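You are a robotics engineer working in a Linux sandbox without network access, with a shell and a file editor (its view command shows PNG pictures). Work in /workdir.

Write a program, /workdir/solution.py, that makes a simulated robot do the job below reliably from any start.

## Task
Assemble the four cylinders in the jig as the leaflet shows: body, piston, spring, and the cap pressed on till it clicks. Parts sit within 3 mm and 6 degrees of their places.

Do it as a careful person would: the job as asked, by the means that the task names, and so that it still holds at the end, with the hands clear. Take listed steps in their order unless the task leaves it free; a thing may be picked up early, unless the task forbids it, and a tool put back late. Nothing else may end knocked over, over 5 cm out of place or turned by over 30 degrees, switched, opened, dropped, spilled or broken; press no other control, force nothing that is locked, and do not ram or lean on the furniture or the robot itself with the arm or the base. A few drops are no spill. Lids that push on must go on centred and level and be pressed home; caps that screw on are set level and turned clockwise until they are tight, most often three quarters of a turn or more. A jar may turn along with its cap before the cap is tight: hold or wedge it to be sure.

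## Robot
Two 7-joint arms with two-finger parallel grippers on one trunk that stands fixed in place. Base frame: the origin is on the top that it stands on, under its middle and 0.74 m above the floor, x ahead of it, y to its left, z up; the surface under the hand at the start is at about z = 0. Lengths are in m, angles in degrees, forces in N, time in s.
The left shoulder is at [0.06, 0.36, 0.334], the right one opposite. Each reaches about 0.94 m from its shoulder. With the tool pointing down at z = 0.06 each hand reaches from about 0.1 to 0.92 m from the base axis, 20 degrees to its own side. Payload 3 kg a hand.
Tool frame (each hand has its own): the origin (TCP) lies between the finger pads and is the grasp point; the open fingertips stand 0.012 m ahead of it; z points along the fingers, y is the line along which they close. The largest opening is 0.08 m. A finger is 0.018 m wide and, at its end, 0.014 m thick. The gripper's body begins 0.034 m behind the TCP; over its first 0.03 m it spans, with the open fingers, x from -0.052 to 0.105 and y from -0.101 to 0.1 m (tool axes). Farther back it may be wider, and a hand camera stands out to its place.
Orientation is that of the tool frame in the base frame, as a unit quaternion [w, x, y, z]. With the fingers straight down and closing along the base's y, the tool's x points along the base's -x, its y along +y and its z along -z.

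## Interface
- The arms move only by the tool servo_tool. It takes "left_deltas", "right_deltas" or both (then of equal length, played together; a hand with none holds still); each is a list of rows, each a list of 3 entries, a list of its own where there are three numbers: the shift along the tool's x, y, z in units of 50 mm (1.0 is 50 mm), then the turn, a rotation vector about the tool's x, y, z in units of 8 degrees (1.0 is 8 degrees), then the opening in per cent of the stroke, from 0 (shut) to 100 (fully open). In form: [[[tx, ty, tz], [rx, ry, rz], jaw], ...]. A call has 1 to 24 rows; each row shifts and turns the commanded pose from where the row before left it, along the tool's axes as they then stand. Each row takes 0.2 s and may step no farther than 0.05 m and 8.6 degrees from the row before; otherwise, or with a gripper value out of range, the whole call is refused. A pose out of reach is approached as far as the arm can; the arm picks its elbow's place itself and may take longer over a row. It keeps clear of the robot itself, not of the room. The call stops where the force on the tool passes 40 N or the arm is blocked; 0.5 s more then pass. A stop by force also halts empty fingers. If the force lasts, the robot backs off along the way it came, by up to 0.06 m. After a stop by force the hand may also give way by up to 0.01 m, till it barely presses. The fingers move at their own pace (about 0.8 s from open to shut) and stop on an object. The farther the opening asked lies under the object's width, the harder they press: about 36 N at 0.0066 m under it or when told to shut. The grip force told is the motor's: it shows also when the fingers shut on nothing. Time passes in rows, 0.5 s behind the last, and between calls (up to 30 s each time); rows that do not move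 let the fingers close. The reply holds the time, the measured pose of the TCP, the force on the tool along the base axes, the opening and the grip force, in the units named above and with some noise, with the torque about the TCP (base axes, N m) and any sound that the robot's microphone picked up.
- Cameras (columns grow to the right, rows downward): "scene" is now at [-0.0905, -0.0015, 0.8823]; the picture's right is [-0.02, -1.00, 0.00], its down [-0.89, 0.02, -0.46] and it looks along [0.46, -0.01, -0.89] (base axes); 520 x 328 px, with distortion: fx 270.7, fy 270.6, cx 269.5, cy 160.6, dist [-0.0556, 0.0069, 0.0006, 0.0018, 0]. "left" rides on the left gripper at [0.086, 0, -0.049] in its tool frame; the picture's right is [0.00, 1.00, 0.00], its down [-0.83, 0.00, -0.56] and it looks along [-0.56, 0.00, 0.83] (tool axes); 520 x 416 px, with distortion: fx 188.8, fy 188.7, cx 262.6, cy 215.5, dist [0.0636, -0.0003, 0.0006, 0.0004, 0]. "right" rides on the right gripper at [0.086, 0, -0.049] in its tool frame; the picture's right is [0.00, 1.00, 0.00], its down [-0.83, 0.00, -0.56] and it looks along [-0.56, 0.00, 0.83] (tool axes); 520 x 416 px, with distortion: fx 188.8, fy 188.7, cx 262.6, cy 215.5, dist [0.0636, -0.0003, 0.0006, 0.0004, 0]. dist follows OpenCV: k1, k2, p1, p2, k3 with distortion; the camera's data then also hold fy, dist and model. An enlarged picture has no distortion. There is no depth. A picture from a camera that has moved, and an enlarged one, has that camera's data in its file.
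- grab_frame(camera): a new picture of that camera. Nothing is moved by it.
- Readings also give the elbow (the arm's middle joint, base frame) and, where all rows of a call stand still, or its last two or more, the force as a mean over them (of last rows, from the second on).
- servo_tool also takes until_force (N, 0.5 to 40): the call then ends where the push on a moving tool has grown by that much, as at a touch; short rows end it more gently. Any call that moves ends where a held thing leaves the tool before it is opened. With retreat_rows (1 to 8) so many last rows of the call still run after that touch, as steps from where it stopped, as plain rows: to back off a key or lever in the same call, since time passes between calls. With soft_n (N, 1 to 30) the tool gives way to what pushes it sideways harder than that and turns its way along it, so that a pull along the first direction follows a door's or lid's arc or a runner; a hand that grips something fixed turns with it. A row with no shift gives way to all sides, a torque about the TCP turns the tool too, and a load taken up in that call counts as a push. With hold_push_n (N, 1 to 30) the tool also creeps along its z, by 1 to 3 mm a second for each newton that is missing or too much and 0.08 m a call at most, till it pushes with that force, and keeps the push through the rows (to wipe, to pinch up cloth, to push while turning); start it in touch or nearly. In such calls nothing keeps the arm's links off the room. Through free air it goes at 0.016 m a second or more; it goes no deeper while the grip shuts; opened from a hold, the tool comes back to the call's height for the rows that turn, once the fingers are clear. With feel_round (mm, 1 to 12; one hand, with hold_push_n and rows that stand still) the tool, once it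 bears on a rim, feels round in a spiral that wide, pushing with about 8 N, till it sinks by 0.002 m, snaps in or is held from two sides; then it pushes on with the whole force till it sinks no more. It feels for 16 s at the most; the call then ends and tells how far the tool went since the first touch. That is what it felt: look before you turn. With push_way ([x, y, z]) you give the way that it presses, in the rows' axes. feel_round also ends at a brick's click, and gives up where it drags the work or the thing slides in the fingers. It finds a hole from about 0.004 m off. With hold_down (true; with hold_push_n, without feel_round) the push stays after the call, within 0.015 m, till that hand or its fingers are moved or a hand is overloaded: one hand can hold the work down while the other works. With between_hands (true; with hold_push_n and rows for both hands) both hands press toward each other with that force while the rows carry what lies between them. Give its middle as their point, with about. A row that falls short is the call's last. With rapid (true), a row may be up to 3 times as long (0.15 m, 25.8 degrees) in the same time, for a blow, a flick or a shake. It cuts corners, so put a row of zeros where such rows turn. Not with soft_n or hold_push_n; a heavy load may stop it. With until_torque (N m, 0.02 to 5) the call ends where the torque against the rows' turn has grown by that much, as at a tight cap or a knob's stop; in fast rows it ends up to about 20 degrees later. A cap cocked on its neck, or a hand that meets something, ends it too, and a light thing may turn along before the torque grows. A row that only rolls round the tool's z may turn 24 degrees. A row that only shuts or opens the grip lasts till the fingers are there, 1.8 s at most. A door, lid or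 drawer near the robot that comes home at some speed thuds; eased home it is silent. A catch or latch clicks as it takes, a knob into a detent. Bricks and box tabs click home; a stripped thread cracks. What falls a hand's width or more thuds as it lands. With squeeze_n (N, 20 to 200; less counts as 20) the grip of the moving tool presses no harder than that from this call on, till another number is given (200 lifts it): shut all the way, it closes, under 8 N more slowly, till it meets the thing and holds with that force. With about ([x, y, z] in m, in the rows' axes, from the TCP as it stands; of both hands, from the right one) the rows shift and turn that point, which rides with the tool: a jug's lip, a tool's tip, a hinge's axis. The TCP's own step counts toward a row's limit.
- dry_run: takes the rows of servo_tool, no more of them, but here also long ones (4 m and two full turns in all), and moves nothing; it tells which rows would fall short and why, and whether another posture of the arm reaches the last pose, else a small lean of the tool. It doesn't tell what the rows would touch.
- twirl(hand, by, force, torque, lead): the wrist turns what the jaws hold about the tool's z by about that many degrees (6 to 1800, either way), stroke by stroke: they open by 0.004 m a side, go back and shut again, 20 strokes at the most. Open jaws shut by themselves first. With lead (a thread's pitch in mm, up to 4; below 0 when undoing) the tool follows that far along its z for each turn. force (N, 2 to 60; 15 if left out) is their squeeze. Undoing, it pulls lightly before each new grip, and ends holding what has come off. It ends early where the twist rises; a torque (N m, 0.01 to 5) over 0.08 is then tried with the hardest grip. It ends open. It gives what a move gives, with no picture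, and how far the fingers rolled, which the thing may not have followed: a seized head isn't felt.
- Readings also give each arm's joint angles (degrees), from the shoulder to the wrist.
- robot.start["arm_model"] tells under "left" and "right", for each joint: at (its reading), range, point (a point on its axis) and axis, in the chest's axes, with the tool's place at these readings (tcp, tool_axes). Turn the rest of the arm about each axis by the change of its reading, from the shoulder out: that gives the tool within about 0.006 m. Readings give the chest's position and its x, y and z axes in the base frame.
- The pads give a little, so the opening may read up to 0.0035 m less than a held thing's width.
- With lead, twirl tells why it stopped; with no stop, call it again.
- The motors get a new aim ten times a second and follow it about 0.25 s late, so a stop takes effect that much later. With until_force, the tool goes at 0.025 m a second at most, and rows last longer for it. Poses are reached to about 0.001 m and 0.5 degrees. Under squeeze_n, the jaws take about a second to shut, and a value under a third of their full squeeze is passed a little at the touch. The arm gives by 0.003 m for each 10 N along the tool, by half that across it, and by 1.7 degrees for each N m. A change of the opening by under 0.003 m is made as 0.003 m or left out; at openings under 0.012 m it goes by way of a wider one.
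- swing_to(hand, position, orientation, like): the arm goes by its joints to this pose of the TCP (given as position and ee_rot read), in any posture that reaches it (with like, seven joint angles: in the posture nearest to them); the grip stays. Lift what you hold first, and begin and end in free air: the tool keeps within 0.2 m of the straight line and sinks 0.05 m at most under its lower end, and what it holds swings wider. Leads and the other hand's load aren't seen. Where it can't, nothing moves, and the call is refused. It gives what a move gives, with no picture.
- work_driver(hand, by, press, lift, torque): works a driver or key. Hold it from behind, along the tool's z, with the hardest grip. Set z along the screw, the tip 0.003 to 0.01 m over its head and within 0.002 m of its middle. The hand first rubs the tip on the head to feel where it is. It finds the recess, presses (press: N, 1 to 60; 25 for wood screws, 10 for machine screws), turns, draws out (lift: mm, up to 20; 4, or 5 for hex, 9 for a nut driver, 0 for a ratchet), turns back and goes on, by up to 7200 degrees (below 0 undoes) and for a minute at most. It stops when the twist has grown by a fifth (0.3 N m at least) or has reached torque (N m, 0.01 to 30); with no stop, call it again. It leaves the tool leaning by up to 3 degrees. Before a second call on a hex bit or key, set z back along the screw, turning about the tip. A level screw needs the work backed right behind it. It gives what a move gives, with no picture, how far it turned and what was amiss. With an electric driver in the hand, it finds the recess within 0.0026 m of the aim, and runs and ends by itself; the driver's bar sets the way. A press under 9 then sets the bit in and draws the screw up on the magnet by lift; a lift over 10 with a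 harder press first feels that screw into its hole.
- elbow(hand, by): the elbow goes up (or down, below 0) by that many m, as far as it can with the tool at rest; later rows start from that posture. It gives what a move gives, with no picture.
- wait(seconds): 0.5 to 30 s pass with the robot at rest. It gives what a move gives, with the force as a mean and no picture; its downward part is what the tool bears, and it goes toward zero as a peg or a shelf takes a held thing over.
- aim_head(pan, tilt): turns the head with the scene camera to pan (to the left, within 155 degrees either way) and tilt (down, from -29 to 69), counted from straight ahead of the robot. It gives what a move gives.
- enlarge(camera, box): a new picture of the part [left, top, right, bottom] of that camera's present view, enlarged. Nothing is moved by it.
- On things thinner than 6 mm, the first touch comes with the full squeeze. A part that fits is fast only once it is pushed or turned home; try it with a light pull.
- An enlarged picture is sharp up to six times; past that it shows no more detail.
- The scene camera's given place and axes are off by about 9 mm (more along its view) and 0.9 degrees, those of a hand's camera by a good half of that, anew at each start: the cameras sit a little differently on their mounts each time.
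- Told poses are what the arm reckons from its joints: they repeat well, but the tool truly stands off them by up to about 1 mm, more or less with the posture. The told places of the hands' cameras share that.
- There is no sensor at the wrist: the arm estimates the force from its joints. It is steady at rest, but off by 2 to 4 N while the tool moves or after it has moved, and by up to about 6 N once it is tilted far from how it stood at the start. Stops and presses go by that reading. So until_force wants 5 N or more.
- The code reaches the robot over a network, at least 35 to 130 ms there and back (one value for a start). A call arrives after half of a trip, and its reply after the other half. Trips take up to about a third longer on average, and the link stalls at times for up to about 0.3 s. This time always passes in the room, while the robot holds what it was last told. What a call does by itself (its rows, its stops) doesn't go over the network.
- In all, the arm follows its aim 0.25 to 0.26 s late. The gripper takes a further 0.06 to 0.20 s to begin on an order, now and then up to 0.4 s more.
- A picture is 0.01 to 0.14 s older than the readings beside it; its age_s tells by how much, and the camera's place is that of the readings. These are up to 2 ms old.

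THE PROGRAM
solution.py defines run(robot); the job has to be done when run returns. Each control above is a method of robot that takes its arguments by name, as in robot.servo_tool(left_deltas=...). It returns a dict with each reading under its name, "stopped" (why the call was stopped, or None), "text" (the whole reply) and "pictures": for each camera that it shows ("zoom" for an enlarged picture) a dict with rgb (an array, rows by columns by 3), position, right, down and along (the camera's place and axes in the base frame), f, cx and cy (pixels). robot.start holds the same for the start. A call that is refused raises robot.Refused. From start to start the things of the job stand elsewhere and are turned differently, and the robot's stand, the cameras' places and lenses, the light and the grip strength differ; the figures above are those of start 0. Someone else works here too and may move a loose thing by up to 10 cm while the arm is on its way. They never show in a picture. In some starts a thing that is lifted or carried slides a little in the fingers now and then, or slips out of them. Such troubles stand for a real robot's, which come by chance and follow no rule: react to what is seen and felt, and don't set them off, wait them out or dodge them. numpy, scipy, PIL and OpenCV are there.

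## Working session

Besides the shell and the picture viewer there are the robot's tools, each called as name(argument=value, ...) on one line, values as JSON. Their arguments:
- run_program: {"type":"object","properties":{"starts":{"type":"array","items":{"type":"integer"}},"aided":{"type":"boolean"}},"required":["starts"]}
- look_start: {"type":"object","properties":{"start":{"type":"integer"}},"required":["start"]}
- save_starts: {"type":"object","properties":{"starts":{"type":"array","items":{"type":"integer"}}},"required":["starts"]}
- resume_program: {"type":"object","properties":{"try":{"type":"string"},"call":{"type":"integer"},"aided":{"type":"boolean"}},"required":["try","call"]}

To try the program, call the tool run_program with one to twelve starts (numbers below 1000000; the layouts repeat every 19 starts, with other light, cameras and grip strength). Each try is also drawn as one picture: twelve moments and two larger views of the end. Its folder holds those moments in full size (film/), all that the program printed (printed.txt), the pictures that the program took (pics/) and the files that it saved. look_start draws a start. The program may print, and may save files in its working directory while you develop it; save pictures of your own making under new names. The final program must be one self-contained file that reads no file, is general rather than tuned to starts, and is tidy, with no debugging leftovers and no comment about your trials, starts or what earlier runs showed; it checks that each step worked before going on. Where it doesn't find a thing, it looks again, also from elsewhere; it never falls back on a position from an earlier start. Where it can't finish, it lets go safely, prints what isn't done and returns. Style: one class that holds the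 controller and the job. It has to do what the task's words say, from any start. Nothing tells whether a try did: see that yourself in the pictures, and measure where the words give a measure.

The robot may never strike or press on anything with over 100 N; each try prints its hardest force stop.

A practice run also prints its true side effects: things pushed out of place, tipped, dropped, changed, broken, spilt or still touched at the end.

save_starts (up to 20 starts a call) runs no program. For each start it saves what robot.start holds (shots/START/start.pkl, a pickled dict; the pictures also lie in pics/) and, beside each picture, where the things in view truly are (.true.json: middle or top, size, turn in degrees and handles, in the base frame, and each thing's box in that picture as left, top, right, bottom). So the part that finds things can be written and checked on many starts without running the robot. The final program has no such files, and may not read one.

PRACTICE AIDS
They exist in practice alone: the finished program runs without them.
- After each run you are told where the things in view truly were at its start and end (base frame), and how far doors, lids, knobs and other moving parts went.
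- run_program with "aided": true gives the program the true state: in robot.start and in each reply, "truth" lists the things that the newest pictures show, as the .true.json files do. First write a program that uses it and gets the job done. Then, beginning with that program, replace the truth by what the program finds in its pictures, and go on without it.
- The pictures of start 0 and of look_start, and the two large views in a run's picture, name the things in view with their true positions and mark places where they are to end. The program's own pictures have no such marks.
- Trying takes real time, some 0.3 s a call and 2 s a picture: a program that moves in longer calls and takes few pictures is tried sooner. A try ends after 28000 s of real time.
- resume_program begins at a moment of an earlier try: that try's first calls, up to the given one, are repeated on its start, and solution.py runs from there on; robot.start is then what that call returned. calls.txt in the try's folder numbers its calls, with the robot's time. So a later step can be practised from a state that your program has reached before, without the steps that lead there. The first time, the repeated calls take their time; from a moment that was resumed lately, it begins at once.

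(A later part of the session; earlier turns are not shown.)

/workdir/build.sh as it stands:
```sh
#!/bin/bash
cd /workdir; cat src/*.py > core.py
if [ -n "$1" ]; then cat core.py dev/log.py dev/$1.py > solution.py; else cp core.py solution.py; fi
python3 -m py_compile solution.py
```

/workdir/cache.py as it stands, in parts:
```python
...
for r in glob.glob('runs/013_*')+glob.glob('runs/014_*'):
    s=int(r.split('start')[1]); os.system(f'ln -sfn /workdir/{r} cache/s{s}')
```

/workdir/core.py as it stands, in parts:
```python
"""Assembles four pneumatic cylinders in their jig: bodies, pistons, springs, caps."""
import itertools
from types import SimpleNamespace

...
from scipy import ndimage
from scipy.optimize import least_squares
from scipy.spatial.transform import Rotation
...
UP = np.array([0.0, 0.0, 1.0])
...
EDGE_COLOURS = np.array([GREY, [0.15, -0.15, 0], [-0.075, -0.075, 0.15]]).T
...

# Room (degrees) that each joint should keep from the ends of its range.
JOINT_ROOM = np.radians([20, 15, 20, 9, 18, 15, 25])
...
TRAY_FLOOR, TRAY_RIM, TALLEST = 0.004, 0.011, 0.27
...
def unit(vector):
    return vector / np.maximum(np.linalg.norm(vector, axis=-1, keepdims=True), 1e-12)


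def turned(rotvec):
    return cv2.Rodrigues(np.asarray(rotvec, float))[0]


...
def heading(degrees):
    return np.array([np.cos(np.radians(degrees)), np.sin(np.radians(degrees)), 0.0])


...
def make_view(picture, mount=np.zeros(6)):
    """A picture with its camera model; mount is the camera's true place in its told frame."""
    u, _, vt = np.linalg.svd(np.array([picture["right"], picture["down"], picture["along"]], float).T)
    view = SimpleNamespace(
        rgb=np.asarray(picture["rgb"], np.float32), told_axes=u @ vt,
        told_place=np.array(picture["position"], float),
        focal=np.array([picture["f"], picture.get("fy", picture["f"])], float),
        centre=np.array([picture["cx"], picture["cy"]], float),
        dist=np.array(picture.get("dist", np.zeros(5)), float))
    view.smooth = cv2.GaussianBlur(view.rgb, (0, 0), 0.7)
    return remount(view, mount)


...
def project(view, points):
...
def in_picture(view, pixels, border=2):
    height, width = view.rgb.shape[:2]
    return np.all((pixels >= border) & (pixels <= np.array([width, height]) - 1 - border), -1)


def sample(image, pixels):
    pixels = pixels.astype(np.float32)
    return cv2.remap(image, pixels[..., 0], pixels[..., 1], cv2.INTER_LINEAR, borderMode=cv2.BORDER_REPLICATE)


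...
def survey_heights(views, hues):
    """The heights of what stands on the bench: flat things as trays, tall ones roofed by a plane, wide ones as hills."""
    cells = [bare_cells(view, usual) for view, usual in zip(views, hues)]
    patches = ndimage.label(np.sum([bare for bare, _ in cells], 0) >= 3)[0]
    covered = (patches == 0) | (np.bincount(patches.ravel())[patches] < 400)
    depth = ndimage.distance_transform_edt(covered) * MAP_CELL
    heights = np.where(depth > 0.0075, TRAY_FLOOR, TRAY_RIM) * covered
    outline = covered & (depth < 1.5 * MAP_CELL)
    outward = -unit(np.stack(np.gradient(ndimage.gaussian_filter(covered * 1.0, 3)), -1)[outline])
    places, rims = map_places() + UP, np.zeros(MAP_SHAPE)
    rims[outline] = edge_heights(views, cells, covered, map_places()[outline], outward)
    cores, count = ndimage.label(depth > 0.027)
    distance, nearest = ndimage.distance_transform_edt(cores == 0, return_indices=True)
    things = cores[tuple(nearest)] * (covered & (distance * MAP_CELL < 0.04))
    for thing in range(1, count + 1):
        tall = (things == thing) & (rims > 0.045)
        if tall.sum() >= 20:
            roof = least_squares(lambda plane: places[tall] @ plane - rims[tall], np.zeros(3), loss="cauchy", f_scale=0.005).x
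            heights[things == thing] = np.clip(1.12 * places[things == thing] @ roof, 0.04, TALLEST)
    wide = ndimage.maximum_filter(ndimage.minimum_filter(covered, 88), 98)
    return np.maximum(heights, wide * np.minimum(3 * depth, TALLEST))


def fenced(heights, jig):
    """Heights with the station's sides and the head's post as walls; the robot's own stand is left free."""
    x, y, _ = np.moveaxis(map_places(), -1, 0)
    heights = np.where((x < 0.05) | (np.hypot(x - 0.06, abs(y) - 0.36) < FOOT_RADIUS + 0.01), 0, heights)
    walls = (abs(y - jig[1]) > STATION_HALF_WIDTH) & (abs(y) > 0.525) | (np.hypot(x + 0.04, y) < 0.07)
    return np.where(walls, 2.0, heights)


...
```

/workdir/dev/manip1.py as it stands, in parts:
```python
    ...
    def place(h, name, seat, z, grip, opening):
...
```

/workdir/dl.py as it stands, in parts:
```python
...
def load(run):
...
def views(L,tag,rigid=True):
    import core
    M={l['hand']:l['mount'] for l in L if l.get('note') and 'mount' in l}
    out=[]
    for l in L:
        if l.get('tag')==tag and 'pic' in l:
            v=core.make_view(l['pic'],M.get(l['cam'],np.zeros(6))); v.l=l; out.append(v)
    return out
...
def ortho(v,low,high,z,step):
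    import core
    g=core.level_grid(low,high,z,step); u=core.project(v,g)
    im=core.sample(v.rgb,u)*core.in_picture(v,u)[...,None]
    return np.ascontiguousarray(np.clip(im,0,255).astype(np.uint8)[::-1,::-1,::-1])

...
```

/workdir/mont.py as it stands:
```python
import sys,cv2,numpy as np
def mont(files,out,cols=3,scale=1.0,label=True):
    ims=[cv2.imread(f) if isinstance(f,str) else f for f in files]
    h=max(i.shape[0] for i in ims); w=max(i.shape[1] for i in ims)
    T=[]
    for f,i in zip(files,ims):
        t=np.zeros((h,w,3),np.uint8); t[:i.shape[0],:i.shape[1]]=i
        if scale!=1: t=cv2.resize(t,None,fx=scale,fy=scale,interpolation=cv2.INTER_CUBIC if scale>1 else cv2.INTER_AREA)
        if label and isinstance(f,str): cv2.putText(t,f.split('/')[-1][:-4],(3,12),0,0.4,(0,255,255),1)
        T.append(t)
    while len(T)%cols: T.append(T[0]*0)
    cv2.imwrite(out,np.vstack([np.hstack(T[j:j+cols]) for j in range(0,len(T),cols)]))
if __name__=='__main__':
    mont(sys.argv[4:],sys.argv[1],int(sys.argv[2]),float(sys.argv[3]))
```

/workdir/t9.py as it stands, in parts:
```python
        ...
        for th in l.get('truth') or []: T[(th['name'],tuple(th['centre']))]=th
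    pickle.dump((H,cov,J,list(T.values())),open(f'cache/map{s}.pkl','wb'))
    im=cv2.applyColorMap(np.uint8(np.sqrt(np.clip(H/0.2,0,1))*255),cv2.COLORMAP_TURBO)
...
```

View /workdir/v/a.png

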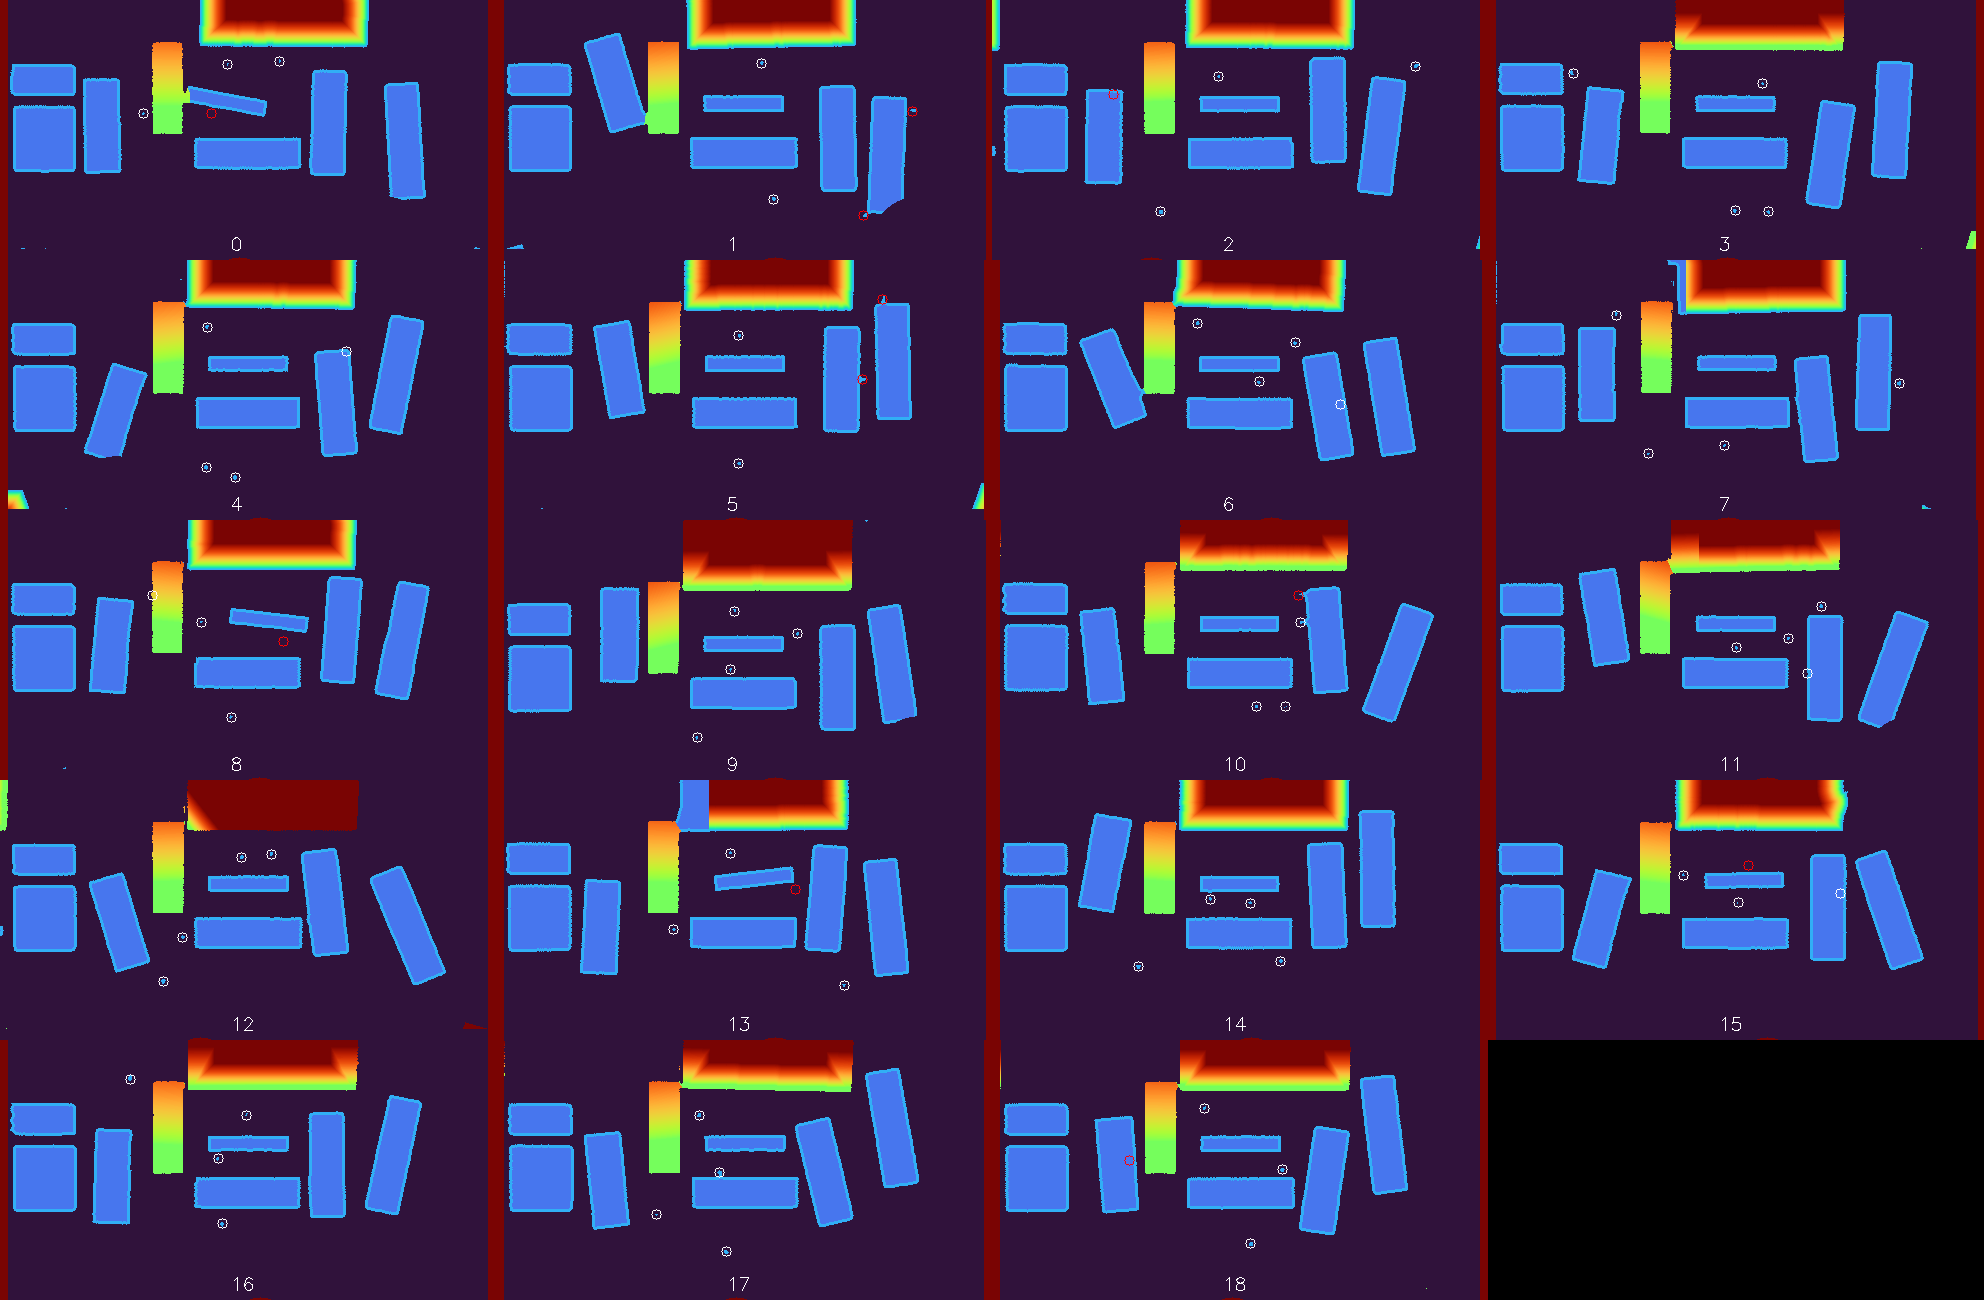

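```bash
cd /workdir; python3 - <<'E'
s=open('src/12_map.py').read()
a=s.index('    for thing in range(1, count + 1):'); b=s.index('def fenced')
s=s[:a]+'''    ahead = places[..., 0] - np.maximum.accumulate(np.where(covered, -1, places[..., 0]))
    for thing in (things == k for k in range(1, count + 1)):
        tall = thing & (rims > 0.045)
        if depth[thing].max() > 0.11:
            heights[thing] = np.minimum(0.01 + 2.7 * ahead[thing], TALLEST)
        elif tall.sum() >= 20:
            roof = least_squares(lambda plane: places[tall] @ plane - rims[tall], np.zeros(3), loss="cauchy", f_scale=0.005).x
            heights[thing] = np.clip(1.12 * places[thing] @ roof, 0.04, TALLEST)
    return heights


'''+s[b:]
s=s.replace("wide ones as hills","wide ones as boards")
open('src/12_map.py','w').write(s)
E
./build.sh; python3 t9.py $(seq 0 18) | awk '{print $1,$(NF-2),$(NF-1),$NF}' | tr '\n' ' '; cp v/a.png v/maps.png; cat > t10.py <<'E'
from dl import *
from core import *
from mont import mont
import pickle
ims=[]
for s in range(19):
    L=load(f'cache/s{s}'); V=views(L,'tile'); T=pickle.load(open(f'cache/map{s}.pkl','rb'))[3]
    for th in T:
        if 'return' in th['name']:
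            c=np.array(th['centre'])
            ok=[v for v in V if in_picture(v,project(v,c),25)]
            ok.sort(key=lambda v:np.linalg.norm(v.place[:2]-c[:2]))
            im=ortho(ok[0],c[:2]-0.04,c[:2]+0.04,c[2],0.0005)[:160,:160].copy() if ok else np.zeros((160,160,3),np.uint8)
            cv2.putText(im,f"{s} z{c[2]} t{th['tilt']} n{len(ok)}",(2,12),0,0.42,(0,255,255),1); ims.append(im)
mont(ims,'v/a.png',12,1.0)
E
python3 t10.py
```

```text
0 50. 104. 212.] 1 64. 118. 226.] 2 57. 111. 219.] 3 78. 132. 239.] 4 57. 111. 219.] 5 84. 138. 246.] 6 71. 125. 233.] 7 98. 152. 260.] 8 78. 132. 239.] 9 84. 138. 246.] 10 84. 138. 246.] 11 84. 138. 246.] 12 84. 138. 246.] 13 84. 138. 246.] 14 84. 138. 246.] 15 77. 131. 239.] 16 78. 132. 239.] 17 78. 132. 239.] 18 84. 138. 246.] 
```

View /workdir/v/a.png

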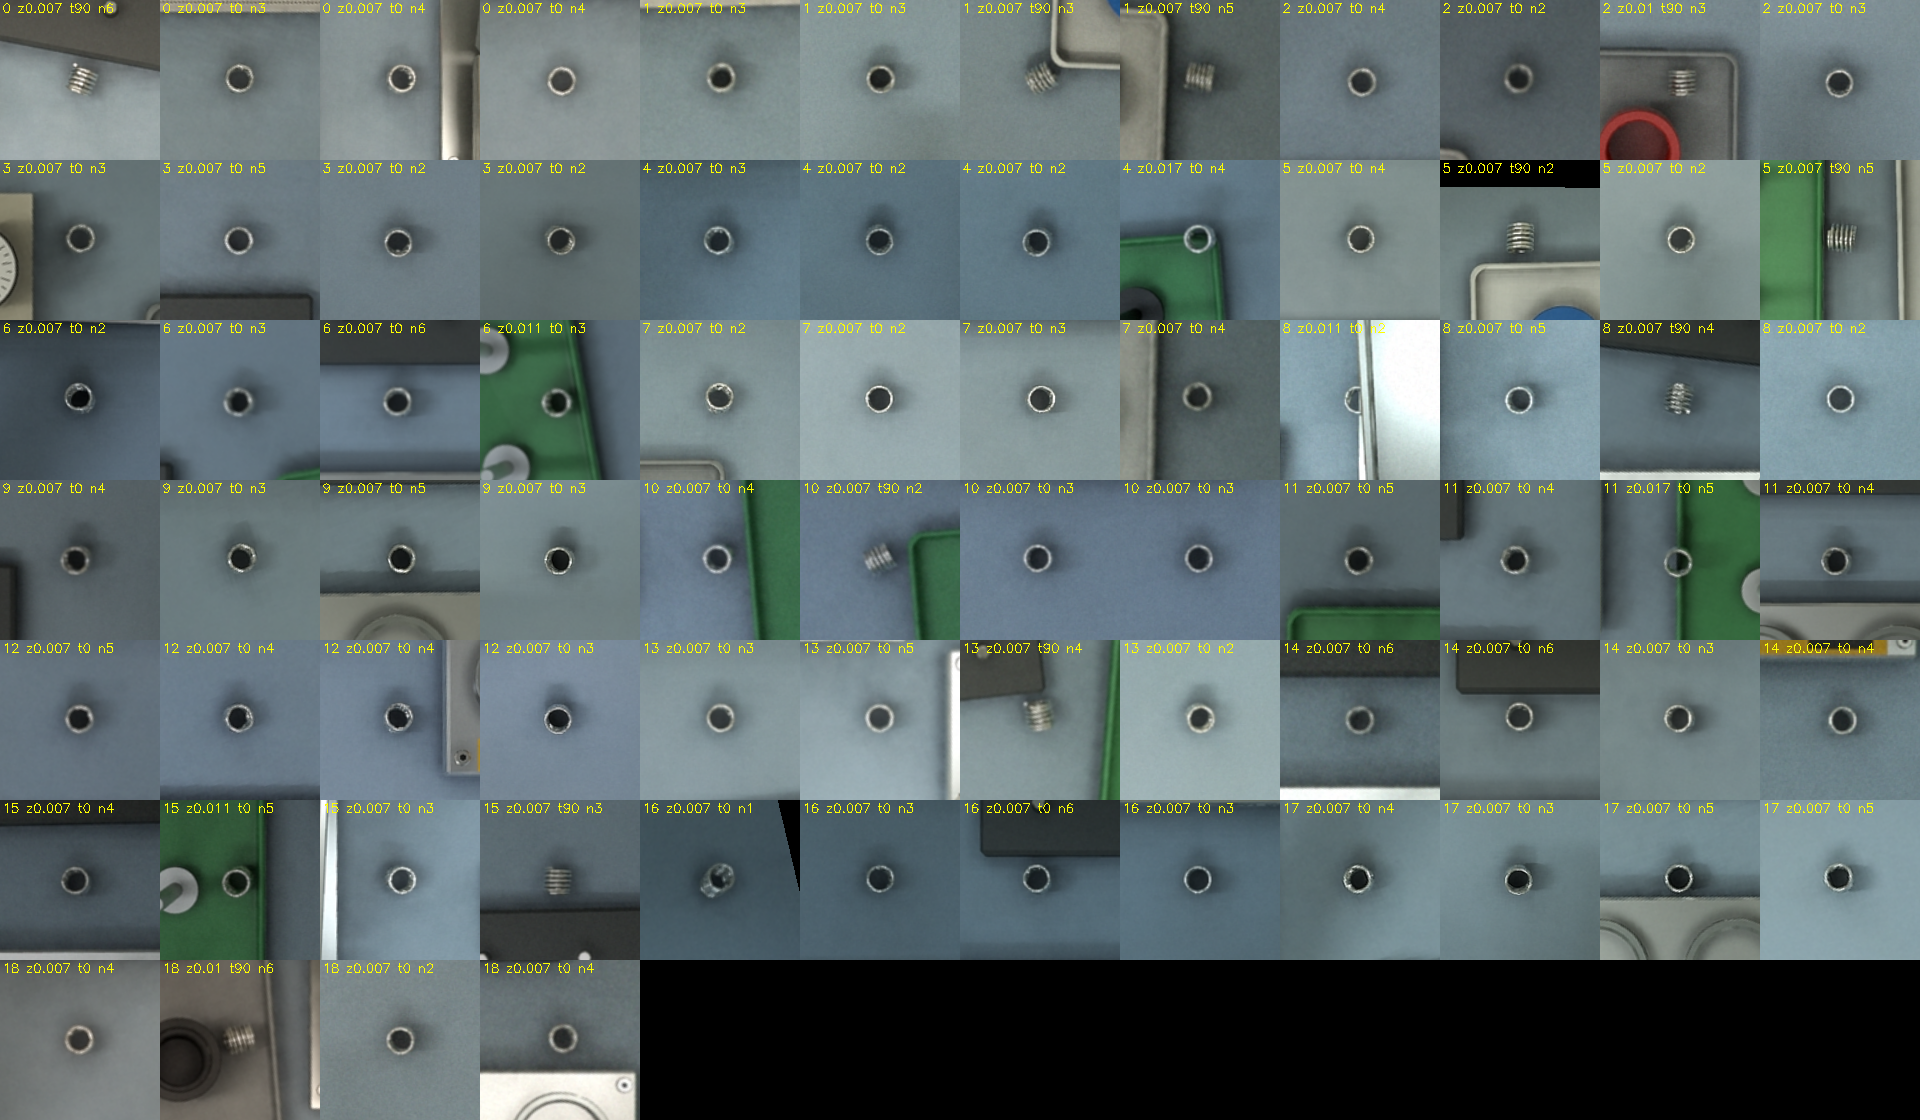

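```bash
cd /workdir; cat > t11.py <<'E'
from dl import *
from core import *
from mont import mont
from scipy.optimize import minimize
L=load('runs/015_start0'); M={l['hand']:l['mount'] for l in L if l.get('note') and 'mount' in l}
P={l['n']:l for l in L if 'pic' in l}
def view(n):
    v=make_view(P[n]['pic'],M[P[n]['cam']]); v.log=np.log(v.smooth+15); return v
th=np.linspace(0,2*np.pi,72,endpoint=False); E=np.stack([np.cos(th),np.sin(th),0*th],-1); T=np.cross(UP,E)
def energy(v,c,R,Z):
    pts=c+R[:,None,None,None]*E+Z[None,:,None,None]*UP
    u=project(v,pts); t=unit(project(v,pts+1e-4*T)-u); n=t[...,::-1]*[-1,1]
    sh=u.shape; f=lambda q: sample(v.log,q.reshape(-1,sh[-2],2)).reshape(sh[:-1]+(3,))
    g=np.linalg.norm(f(u+n)-f(u-n),axis=-1); h=np.linalg.norm(f(u+t)-f(u-t),axis=-1)
    return np.sqrt(np.maximum(g-h,0)).mean(-1)
cases=[('chute',[38,43],(0.368,0.18,0.028),0.02,0.025),('red',[65,70],(0.431,0.343,0.004),0.02,0.025),('black',[119,124],(0.359,0.342,0.004),0.02,0.025),
 ('small',[150,155],(0.397,-0.223,0.004),0.0115,0.005),('large',[179,184],(0.457,-0.225,0.004),0.0145,0.005),('cap',[362,367],(0.423,-0.405,0.004),0.02,0.012),
 ('cap',[402,407],(0.355,-0.408,0.004),0.02,0.012),('seat',[52],(0.298,0.082,0.014),0.025,0.005),('seat',[79],(0.298,0.014,0.014),0.025,0.005),('spring',[330,335],(0.389,0.241,0),0.007,0.012)]
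R=np.arange(0.001,0.027,0.0001); Z=np.arange(-0.003,0.042,0.0002); ims=[]
for name,ns,c,r0,z0 in cases:
    V=[view(n) for n in ns]; c=np.array(c)
    r=r0+np.arange(-0.0012,0.0012,0.0001); z=z0+np.arange(-0.003,0.003,0.0002)
    best=max(((np.max(sum(energy(v,c+[dx,dy,0],r,z) for v in V)),dx,dy) for dx in np.arange(-.0016,.0017,.0002) for dy in np.arange(-.0016,.0017,.0002)))
    c=c+[best[1],best[2],0]
    e=sum(np.vstack([energy(v,c,R[i:i+60],Z) for i in range(0,len(R),60)]) for v in V)/len(V)
    pk=np.argwhere((e==ndimage.maximum_filter(e,5))&(e>0.5*e.max()))
    pk=sorted(pk,key=lambda p:-e[tuple(p)])[:9]
    print(name,np.round(np.array(best[1:])*1e3,1),[(round(R[a]*1e3,1),round(Z[b]*1e3,1),round(float(e[a,b]),2)) for a,b in pk])
    im=cv2.applyColorMap(np.uint8((e/e.max())**2*255).T[::-1].copy(),cv2.COLORMAP_TURBO); ims.append(cv2.resize(im,None,fx=1,fy=2))
mont(ims,'v/a.png',5,1.3)
E
python3 t11.py | sed 's/np.float64//g; s/(\([0-9.-]*\))/\1/g'
```

```text
chute [-0.2 -0.4] [(19.9, 24.4, 0.85), (11.8, 20.4, 0.84), (19.4, 24.8, 0.74), (14.8, 24.2, 0.74), (12.6, 21.8, 0.56), (15.7, 24.8, 0.47)]
red [-0.2 -0.8] [(14.7, 24.4, 0.96), (19.8, 24.6, 0.73), (15.6, 25.2, 0.56)]
black [ 1.6 -1. ] [(15.2, 22.2, 0.42), (20.4, 22.6, 0.38), (19.9, 23.0, 0.36), (12.2, 18.4, 0.35), (11.5, 19.0, 0.31), (12.7, 20.0, 0.31), (16.1, 23.0, 0.3), (17.6, 24.4, 0.25), (1.5, 27.0, 0.24)]
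small [0.  0.8] [(11.6, 4.8, 0.77), (11.9, 3.8, 0.64), (2.8, 38.8, 0.6), (10.8, 1.4, 0.45)]
large [0.4 1.2] [(14.5, 4.2, 0.62), (2.8, 38.4, 0.6), (14.6, 0.6, 0.5), (3.8, 4.0, 0.5), (15.6, 2.6, 0.42), (4.0, 36.2, 0.36)]
cap [0.  1.6] [(4.5, 12.0, 0.89), (19.9, 11.4, 0.67), (19.3, 12.0, 0.57)]
cap [0.  0.8] [(4.4, 11.8, 0.72), (19.9, 11.4, 0.53), (19.2, 11.8, 0.47), (1.0, 11.0, 0.37)]
seat [ 0.2 -0.4] [(25.2, 6.4, 0.38), (1.7, 27.4, 0.36), (21.1, 3.6, 0.35), (20.7, 4.2, 0.33), (22.8, 1.4, 0.31), (22.4, 6.0, 0.3), (1.0, 30.4, 0.3), (1.5, 31.0, 0.29), (19.8, 0.4, 0.29)]
seat [ 1.  -1.4] [(25.5, 4.8, 0.43), (22.8, 4.6, 0.42), (26.0, 4.0, 0.39), (20.9, 2.6, 0.35), (21.4, 1.8, 0.33), (1.5, 29.8, 0.31), (24.5, 2.4, 0.31), (20.1, -1.4, 0.29), (25.1, 1.8, 0.28)]
spring [0.2 0.2] [(6.5, 12.8, 0.57), (6.9, 12.4, 0.51), (3.3, 9.6, 0.49), (4.7, 12.0, 0.48), (5.7, 13.4, 0.48), (3.4, 10.4, 0.48), (4.0, 11.0, 0.46), (6.1, 1.0, 0.45), (6.5, 8.4, 0.45)]
```

View /workdir/v/a.png

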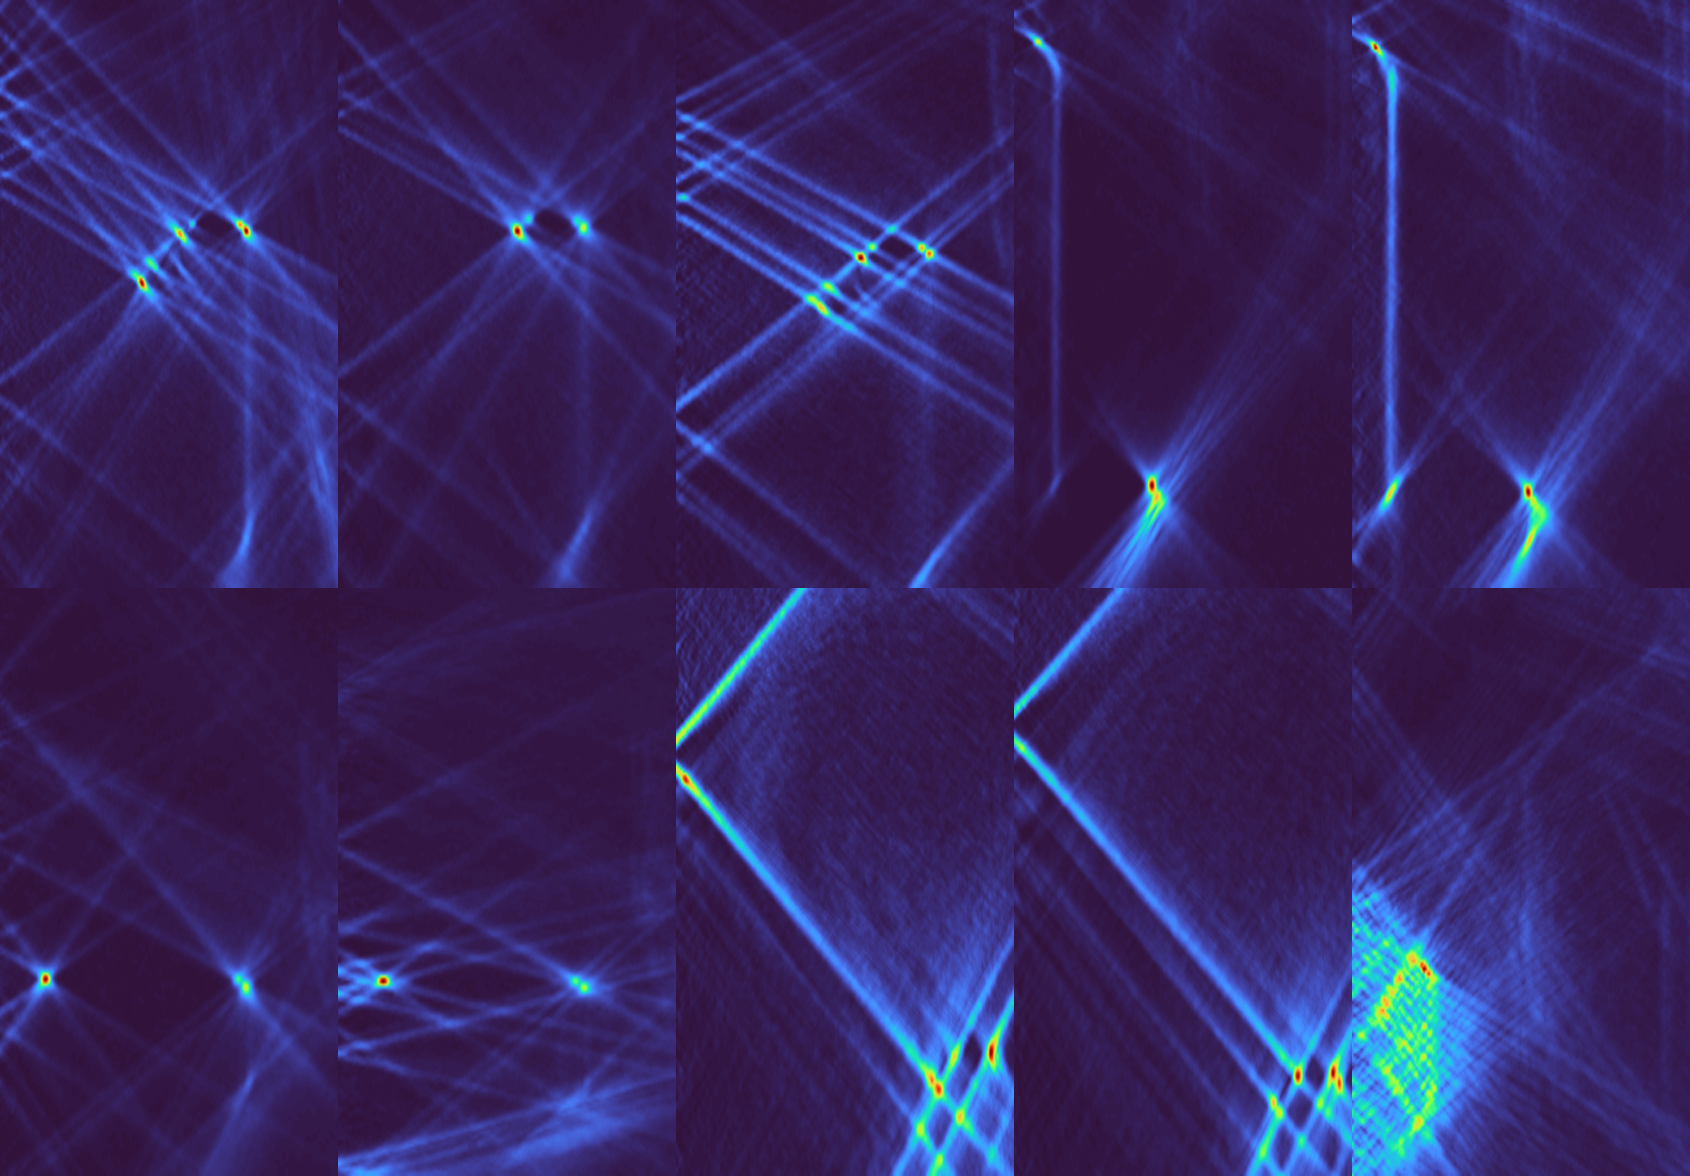

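```bash
cd /workdir; python3 - <<'E'
s=open('src/00_head.py').read()
s=s.replace('''# Room (degrees)''','''# Sections of the round things as (radius, height) in mm, counterclockwise.
BODY_OUTSIDE = [(0, 0), (20, 0.3), (20, 24.4), (19.4, 25), (15.7, 25), (14.85, 24.2)]
ROD = [(4, 4.6), (4, 36), (2.75, 39), (0, 39)]
SECTIONS = {
    "narrow body": BODY_OUTSIDE + [(14.85, 22), (12.7, 22), (11.85, 20.5), (11.85, 3), (0, 3)],
    "wide body": BODY_OUTSIDE + [(14.85, 3), (0, 3)],
    "small piston": [(0, 0), (11.5, 0.3), (11.5, 4.6)] + ROD,
    "large piston": [(0, 0), (14.5, 0.3), (14.5, 4.6)] + ROD,
    "spring": [(7, 0.5 + 2.6 * k) for k in range(6)] + [(5.4, 13.5 - 2.6 * k) for k in range(6)],
    "cap": [(4.5, 0), (14.6, 0), (14.6, 2), (20, 2), (20, 11.4), (19.3, 12), (4.5, 12)],
    "seat": [(25.5, 0), (25.5, 5), (22.8, 5), (20.7, 3), (20.7, 0)]}

# The parts: section, colour, a spot on the face that shows it (radius, height), the height where the
# fingertips end, the width there, and the tilts at which it can lie.
PARTS = {
    "black body": ("narrow body", "black", (0.0175, 0.025), 0.015, 0.040, (90, 180)),
    "red body": ("wide body", "red", (0.0175, 0.025), 0.015, 0.040, (90, 180)),
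    "silver body": ("wide body", "silver", (0.0175, 0.025), 0.015, 0.040, (90, 180)),
    "silver piston": ("small piston", "silver", (0.008, 0.0046), 0.025, 0.008, (103,)),
    "black piston": ("large piston", "black", (0.010, 0.0046), 0.025, 0.008, (108,)),
    "spring": ("spring", "silver", (0.0062, 0.0135), 0.0015, 0.014, (90,)),
    "cap": ("cap", "blue", (0.012, 0.012), 0.004, 0.040, (180,))}

# Room (degrees)''')
open('src/00_head.py','w').write(s)
E
cat > src/14_shapes.py <<'E'


@functools.cache
def shape_of(section):
    """A round thing's corners in m, and a raster (0.1 mm) of its inside by radius and height."""
    corners = np.array(SECTIONS[section], float)
    inside = cv2.fillPoly(np.zeros((600, 300), np.uint8), [np.int32(np.rint(corners * 10) + [0, 10])], 1)
    return corners / 1000, cv2.erode(inside, np.ones((5, 5))) > 0


def is_inside(thing, points):
    height = (points - thing.place) @ thing.axis
    radius = np.linalg.norm(points - thing.place - height[..., None] * thing.axis, axis=-1)
    return shape_of(thing.section)[1][np.clip(height * 1e4 + 10, 0, 599).astype(int), np.clip(radius * 1e4, 0, 299).astype(int)]


def is_hidden(things, points, eye):
    rays = points[:, None] + unit(eye - points)[:, None] * np.geomspace(0.0005, 0.06, 48)[:, None]
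    return np.any([is_inside(thing, rays).any(1) for thing in things], 0)


def make_thing(name, place, axis=UP):
    """A part, or a seat, by the middle of its foot and its axis."""
    section, colour, face, tips, width, tilts = PARTS.get(name, (name,) + (None,) * 5)
    return SimpleNamespace(name=name, section=section, colour=colour, face=face, tips=tips, width=width, tilts=tilts,
                           height=round(shape_of(section)[0][:, 1].max(), 3), place=np.array(place, float), axis=unit(axis))


def middle_of(thing):
    return thing.place + thing.axis * thing.height / 2


def lowest(thing):
    radius, height = shape_of(thing.section)[0].T
    return thing.place[2] + np.min(height * thing.axis[2] - radius * np.hypot(*thing.axis[:2]))


def resting(name, spot, tilt=0, yaw=0):
    """A part that stands or lies with its middle over a spot."""
    thing = make_thing(name, np.zeros(3), UP * np.cos(np.radians(tilt)) + heading(yaw) * np.sin(np.radians(tilt)))
    thing.place = spot - middle_of(thing) * [1, 1, 0] - UP * lowest(thing)
    return thing


def spokes(axis, toward, count):
    """Evenly spread directions across an axis, the first as near to the given one as can be."""
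    first = unit(np.cross(np.cross(axis, toward + [1e-5, 2e-5, 0]), axis))
    angles = np.arange(count)[:, None] * 2 * np.pi / count
    return np.cos(angles) * first + np.sin(angles) * np.cross(axis, first)


def outline(things, eye, step=0.002):
    """Points and tangents on the edges and sides of things, as far as they can be seen from the eye."""
    points, tangents = [], []
    for thing in things:
        corners, toward = shape_of(thing.section)[0], eye - middle_of(thing)
        for (radius, height), (next_radius, next_height) in zip(corners, np.roll(corners, -1, 0)):
            ring = spokes(thing.axis, toward, 4 * int(np.ceil(radius / step * (3 if thing.name == "spring" else 1.5))))
            points.append(thing.place + height * thing.axis + radius * ring)
            tangents.append(np.cross(thing.axis, ring))
            front, side = spokes(thing.axis, toward, 4)[:2]
            if radius == next_radius and next_height > height + 0.003 and toward @ front > radius:
                heights = np.arange(height + step / 2, next_height, step / 2)[:, None]
                cosine = radius / (toward @ front)
                for sine in np.sqrt(1 - cosine ** 2) * np.array([-1, 1]):
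                    points.append(thing.place + heights * thing.axis + radius * (cosine * front + sine * side))
                    tangents.append(np.tile(thing.axis, (len(heights), 1)))
    points, tangents = np.vstack(points), np.vstack(tangents)
    seen = ~is_hidden(things, points, eye)
    return points[seen], tangents[seen]


def edge_field(rgb, blur, spread=0.0, power=1.0):
    """The edges of a picture: the doubled angle of their normal, as a vector whose length levels off with contrast."""
    levels = cv2.GaussianBlur(np.log(rgb + 15), (0, 0), blur) @ EDGE_COLOURS.astype(np.float32)
    down, right = (slope * 2.5 * max(blur, 1.0) for slope in np.gradient(levels, axis=(0, 1)))
    field = np.stack([np.sum(right ** 2 - down ** 2, 2), np.sum(2 * right * down, 2)], -1)
    field /= (np.sum(right ** 2 + down ** 2, 2)[..., None] + 0.08 ** 2) ** power
    return np.float32(cv2.GaussianBlur(field, (0, 0), spread) if spread else field)


def doubled_normals(tangents):
    along, across = np.moveaxis(unit(tangents), -1, 0)
    return np.stack([across ** 2 - along ** 2, -2 * along * across], -1)


def match_map(view, things, reach, step):
    """How well each thing fits a view when shifted over a level square: the shifts, and a map of scores for each."""
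    middle = middle_of(things[0])
    level = middle[2] + (things[0].face[1] - things[0].height / 2) * things[0].axis[2] if things[0].face else middle[2]
    half, count = int(0.045 / step), int(reach / step)
    offsets = np.arange(-count - half, count + half + 1) * step
    shifts = np.stack(np.broadcast_arrays(offsets[None, :], offsets[:, None], 0), -1)
    pixels = project(view, shifts + [middle[0], middle[1], level])
    fineness = np.linalg.norm(pixels[count + half, count + half + 1] - pixels[count + half, count + half])
    plan = sample(cv2.GaussianBlur(view.rgb, (0, 0), max(0.35 * fineness, 0.3)), pixels)
    field = edge_field(plan, 0.5, 0.7) * in_picture(view, pixels)[..., None].astype(np.float32)
    maps = []
    for thing in things:
        points, tangents = outline([thing], view.place, step)
        on_plan = [(view.place + ray * (level - view.place[2]) / ray[:, 2:] - middle)[:, :2] / step
                   for ray in (points - view.place, points + 1e-4 * tangents - view.place)]
        cells = np.clip(np.rint(on_plan[0]).astype(int) + half, 0, 2 * half)
        pattern = np.zeros((2 * half + 1, 2 * half + 1, 2), np.float32)
        np.add.at(pattern, (cells[:, 1], cells[:, 0]), doubled_normals(on_plan[1] - on_plan[0]) / len(cells))
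        maps.append(cv2.matchTemplate(field, pattern, cv2.TM_CCORR))
    return shifts[half:-half, half:-half], np.array(maps)


def field_of(view, thing, blur, power):
    """A view's edges, blurred by this many m at a thing; a spring's are spread over its coils."""
    scale = view.focal[0] / ((middle_of(thing) - view.place) @ view.axes[:, 2])
    blur, spread = (0.00015, max(blur, 0.0006)) if thing.name == "spring" else (blur / 2, blur / 2)
    key = (round(max(blur * scale, 0.6), 1), round(spread * scale, 1), power)
    if key not in view.fields:
        view.fields[key] = edge_field(view.rgb, *key)
    return view.fields[key]


def scorer(views, things, blur, power=1.0):
    """A function of a shift and a turn of things that tells how well their outline then lies on the edges of each view."""
    pivot, prepared = middle_of(things[0]), []
    for view in views:
        points, tangents = outline(things, view.place)
        pixels = project(view, points)
        used = in_picture(view, pixels) & ~is_hidden(view.screens + things[:1], points, view.place)
        normals = doubled_normals(project(view, points + 1e-4 * tangents) - pixels)
        weights = normals[used] / max(used.sum(), 0.5 * len(used), 1)
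        prepared.append((view, field_of(view, things[0], blur, power), points[used] - pivot, weights))

    def scores(shift=np.zeros(3), turn=np.zeros(3)):
        rotation = turned(turn).T
        return np.array([np.sum(sample(field, project(view, points @ rotation + pivot + shift)[None])[0] * weights)
                         if len(points) else 0.0 for view, field, points, weights in prepared])
    return scores


def moved(things, shift, turn=np.zeros(3)):
    pivot, rotation = middle_of(things[0]), turned(turn)
    return [make_thing(thing.name, pivot + shift + rotation @ (thing.place - pivot), rotation @ thing.axis) for thing in things]


def refine(views, things, ways, blurs=(0.0012, 0.0005, 0.0002)):
    """Things moved as one to where they fit the views best; ways are the shifts and turns (six numbers) open to them."""
    for blur in blurs:
        scores = scorer(views, things, blur, 0.8)
        start = np.vstack([np.zeros(len(ways)), np.eye(len(ways))]) * blur
        best = minimize(lambda x: -scores(*np.split(x @ ways, 2)).sum(), start[0], method="Nelder-Mead",
                        options=dict(initial_simplex=start, xatol=blur / 10, fatol=1.0, maxfev=60 * len(ways))).x
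        things = moved(things, *np.split(best @ ways, 2))
    return things


def colour_of(views, thing):
    """The colour of a part, as the median over its face, or over its side if it lies."""
    corners, colours = shape_of(thing.section)[0], []
    radius, height = thing.face if thing.axis[2] > 0.7 else corners[np.argmax(corners[:, 0])] + [0, 0.002]
    points = thing.place + height * thing.axis + radius * spokes(thing.axis, UP, 48)
    for view in views:
        pixels = project(view, points)
        colours.append(sample(view.smooth, pixels[None])[0][in_picture(view, pixels) & ~is_hidden([thing], points, view.place)])
    return np.median(np.vstack(colours + [np.zeros((1, 3))]), 0)
E
python3 - <<'E'
s=open('src/00_head.py').read()
s=s.replace("import itertools\n","import functools\nimport itertools\n").replace("import least_squares","import least_squares, minimize")
open('src/00_head.py','w').write(s)
s=open('src/10_geom.py').read()
s=s.replace('''dist=np.array(picture.get("dist", np.zeros(5)), float))''','''dist=np.array(picture.get("dist", np.zeros(5)), float), fields={}, screens=[])''')
open('src/10_geom.py','w').write(s)
E
./build.sh; cat > t12.py <<'E'
from dl import *
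from core import *
import sys,time,pickle
NAMES={'black cylinder body':'black body','red cylinder body':'red body','silver cylinder body':'silver body','small silver piston':'silver piston','large black piston':'black piston','return spring':'spring','blue end cap':'cap'}
def truth(s):
    return [t for t in pickle.load(open(f'cache/map{s}.pkl','rb'))[3] if t['name'] in NAMES]
def aim(v):
    d=v.axes@np.r_[(np.array(v.rgb.shape[1::-1])/2-v.centre)/v.focal,1]; return v.place-d*v.place[2]/d[2]
if __name__=='__main__':
  for s in sys.argv[1:]:
    L=load('cache/s'+s); V=views(L,'tile'); T=truth(s); t0=time.time()
    out={}
    for name,z,tilt in [('black body',.003,0),('black body',.028,0),('red body',.003,0),('silver piston',.003,0),('black piston',.003,0),('cap',.003,0),('spring',.003,0),('spring',.002,90)]:
        pk=[]
        for v in V:
            c=aim(v)+UP*z
            things=[resting(name,c,tilt,y) for y in (range(0,180,15) if tilt else [0])]
            sh,m=match_map(v,things,0.13,0.001); m=m.max(0)
            for i in np.argwhere((m==ndimage.maximum_filter(m,15))&(m>0.15)): pk.append((m[tuple(i)],c+sh[tuple(i)]))
        pk.sort(key=lambda p:-p[0]); keep=[]
        for p in pk:
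            if all(np.linalg.norm(p[1]-q[1])>0.012 for q in keep): keep.append(p)
        o=[]
        for sc,p in keep[:9]:
            t=min(T,key=lambda t:np.linalg.norm(np.array(t['centre'][:2])-p[:2])); d=np.linalg.norm(np.array(t['centre'][:2])-p[:2])
            o.append(f"{sc:.2f}"+(''.join(w[0] for w in NAMES[t['name']].split()).upper()+('L' if t['tilt'] else '') if d<0.008 else '-'))
        print(s,name,z,tilt,len(keep),' '.join(o))
    print(time.time()-t0)
E
python3 t12.py 0 1 8
```

```text
0 black body 0.003 0 155 0.70BB 0.69SB 0.69RB 0.67BB 0.53BP 0.48- 0.45- 0.44- 0.44-
0 black body 0.028 0 291 0.70BB 0.68- 0.68BB 0.67- 0.66- 0.65- 0.65- 0.64- 0.61-
0 red body 0.003 0 166 0.81SB 0.80RB 0.71BB 0.69BB 0.60BP 0.56- 0.55- 0.54- 0.54-
0 silver piston 0.003 0 350 0.75SP 0.73SP 0.64S 0.57S 0.57- 0.55- 0.54- 0.54S 0.52-
0 black piston 0.003 0 340 0.69BP 0.69- 0.65- 0.65- 0.62SP 0.61- 0.61SP 0.60BP 0.52-
0 cap 0.003 0 187 0.81C 0.80C 0.76C 0.76C 0.70- 0.70SB 0.69- 0.69- 0.67-
0 spring 0.003 0 343 0.79S 0.75S 0.74- 0.73- 0.71- 0.68S 0.66- 0.66- 0.59-
0 spring 0.002 90 451 0.87- 0.86- 0.80- 0.79- 0.78- 0.75- 0.73- 0.72- 0.72-
11.80596923828125
1 black body 0.003 0 207 0.74BB 0.72SB 0.69RB 0.64- 0.56- 0.56BP 0.56- 0.55- 0.54-
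1 black body 0.028 0 330 0.67BB 0.67RB 0.66SB 0.66- 0.65- 0.65BB 0.64- 0.64- 0.63-
1 red body 0.003 0 246 0.78RB 0.77SB 0.76BB 0.68- 0.68- 0.67- 0.66- 0.65- 0.58BP
1 silver piston 0.003 0 403 0.68S 0.64SP 0.61S 0.60SB 0.58BP 0.56C 0.55SP 0.55C 0.55-
1 black piston 0.003 0 389 0.76BP 0.74BP 0.65- 0.64SP 0.60S 0.59SB 0.59- 0.57- 0.57C
1 cap 0.003 0 217 0.83C 0.82C 0.81C 0.81C 0.69SB 0.61BB 0.61- 0.60- 0.59-
1 spring 0.003 0 380 0.73S 0.72- 0.71- 0.70S 0.68- 0.61- 0.55- 0.55- 0.55-
1 spring 0.002 90 478 0.81- 0.81- 0.81- 0.79- 0.78- 0.78- 0.78- 0.78- 0.77-
16.32160520553589
8 black body 0.003 0 174 0.73SB 0.66RB 0.66BB 0.65BB 0.47- 0.46BP 0.44- 0.43- 0.42-
8 black body 0.028 0 301 0.70SB 0.69RB 0.68BB 0.66BB 0.65- 0.60- 0.57- 0.57- 0.54-
8 red body 0.003 0 217 0.81SB 0.72BB 0.71RB 0.66BB 0.53- 0.52- 0.52- 0.51- 0.50C
8 silver piston 0.003 0 337 0.64SP 0.59S 0.58S 0.53- 0.53- 0.52- 0.51- 0.50- 0.49SP
8 black piston 0.003 0 334 0.72BP 0.64- 0.61- 0.61- 0.59- 0.56- 0.55SP 0.53BP 0.53S
8 cap 0.003 0 215 0.82C 0.80C 0.78C 0.78C 0.71- 0.71SB 0.70- 0.70- 0.69-
8 spring 0.003 0 311 0.76S 0.73- 0.73S 0.73- 0.72- 0.69- 0.64- 0.53- 0.52-
8 spring 0.002 90 439 0.85- 0.84- 0.78- 0.76- 0.76- 0.75- 0.75- 0.75- 0.74-
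13.360763311386108
```

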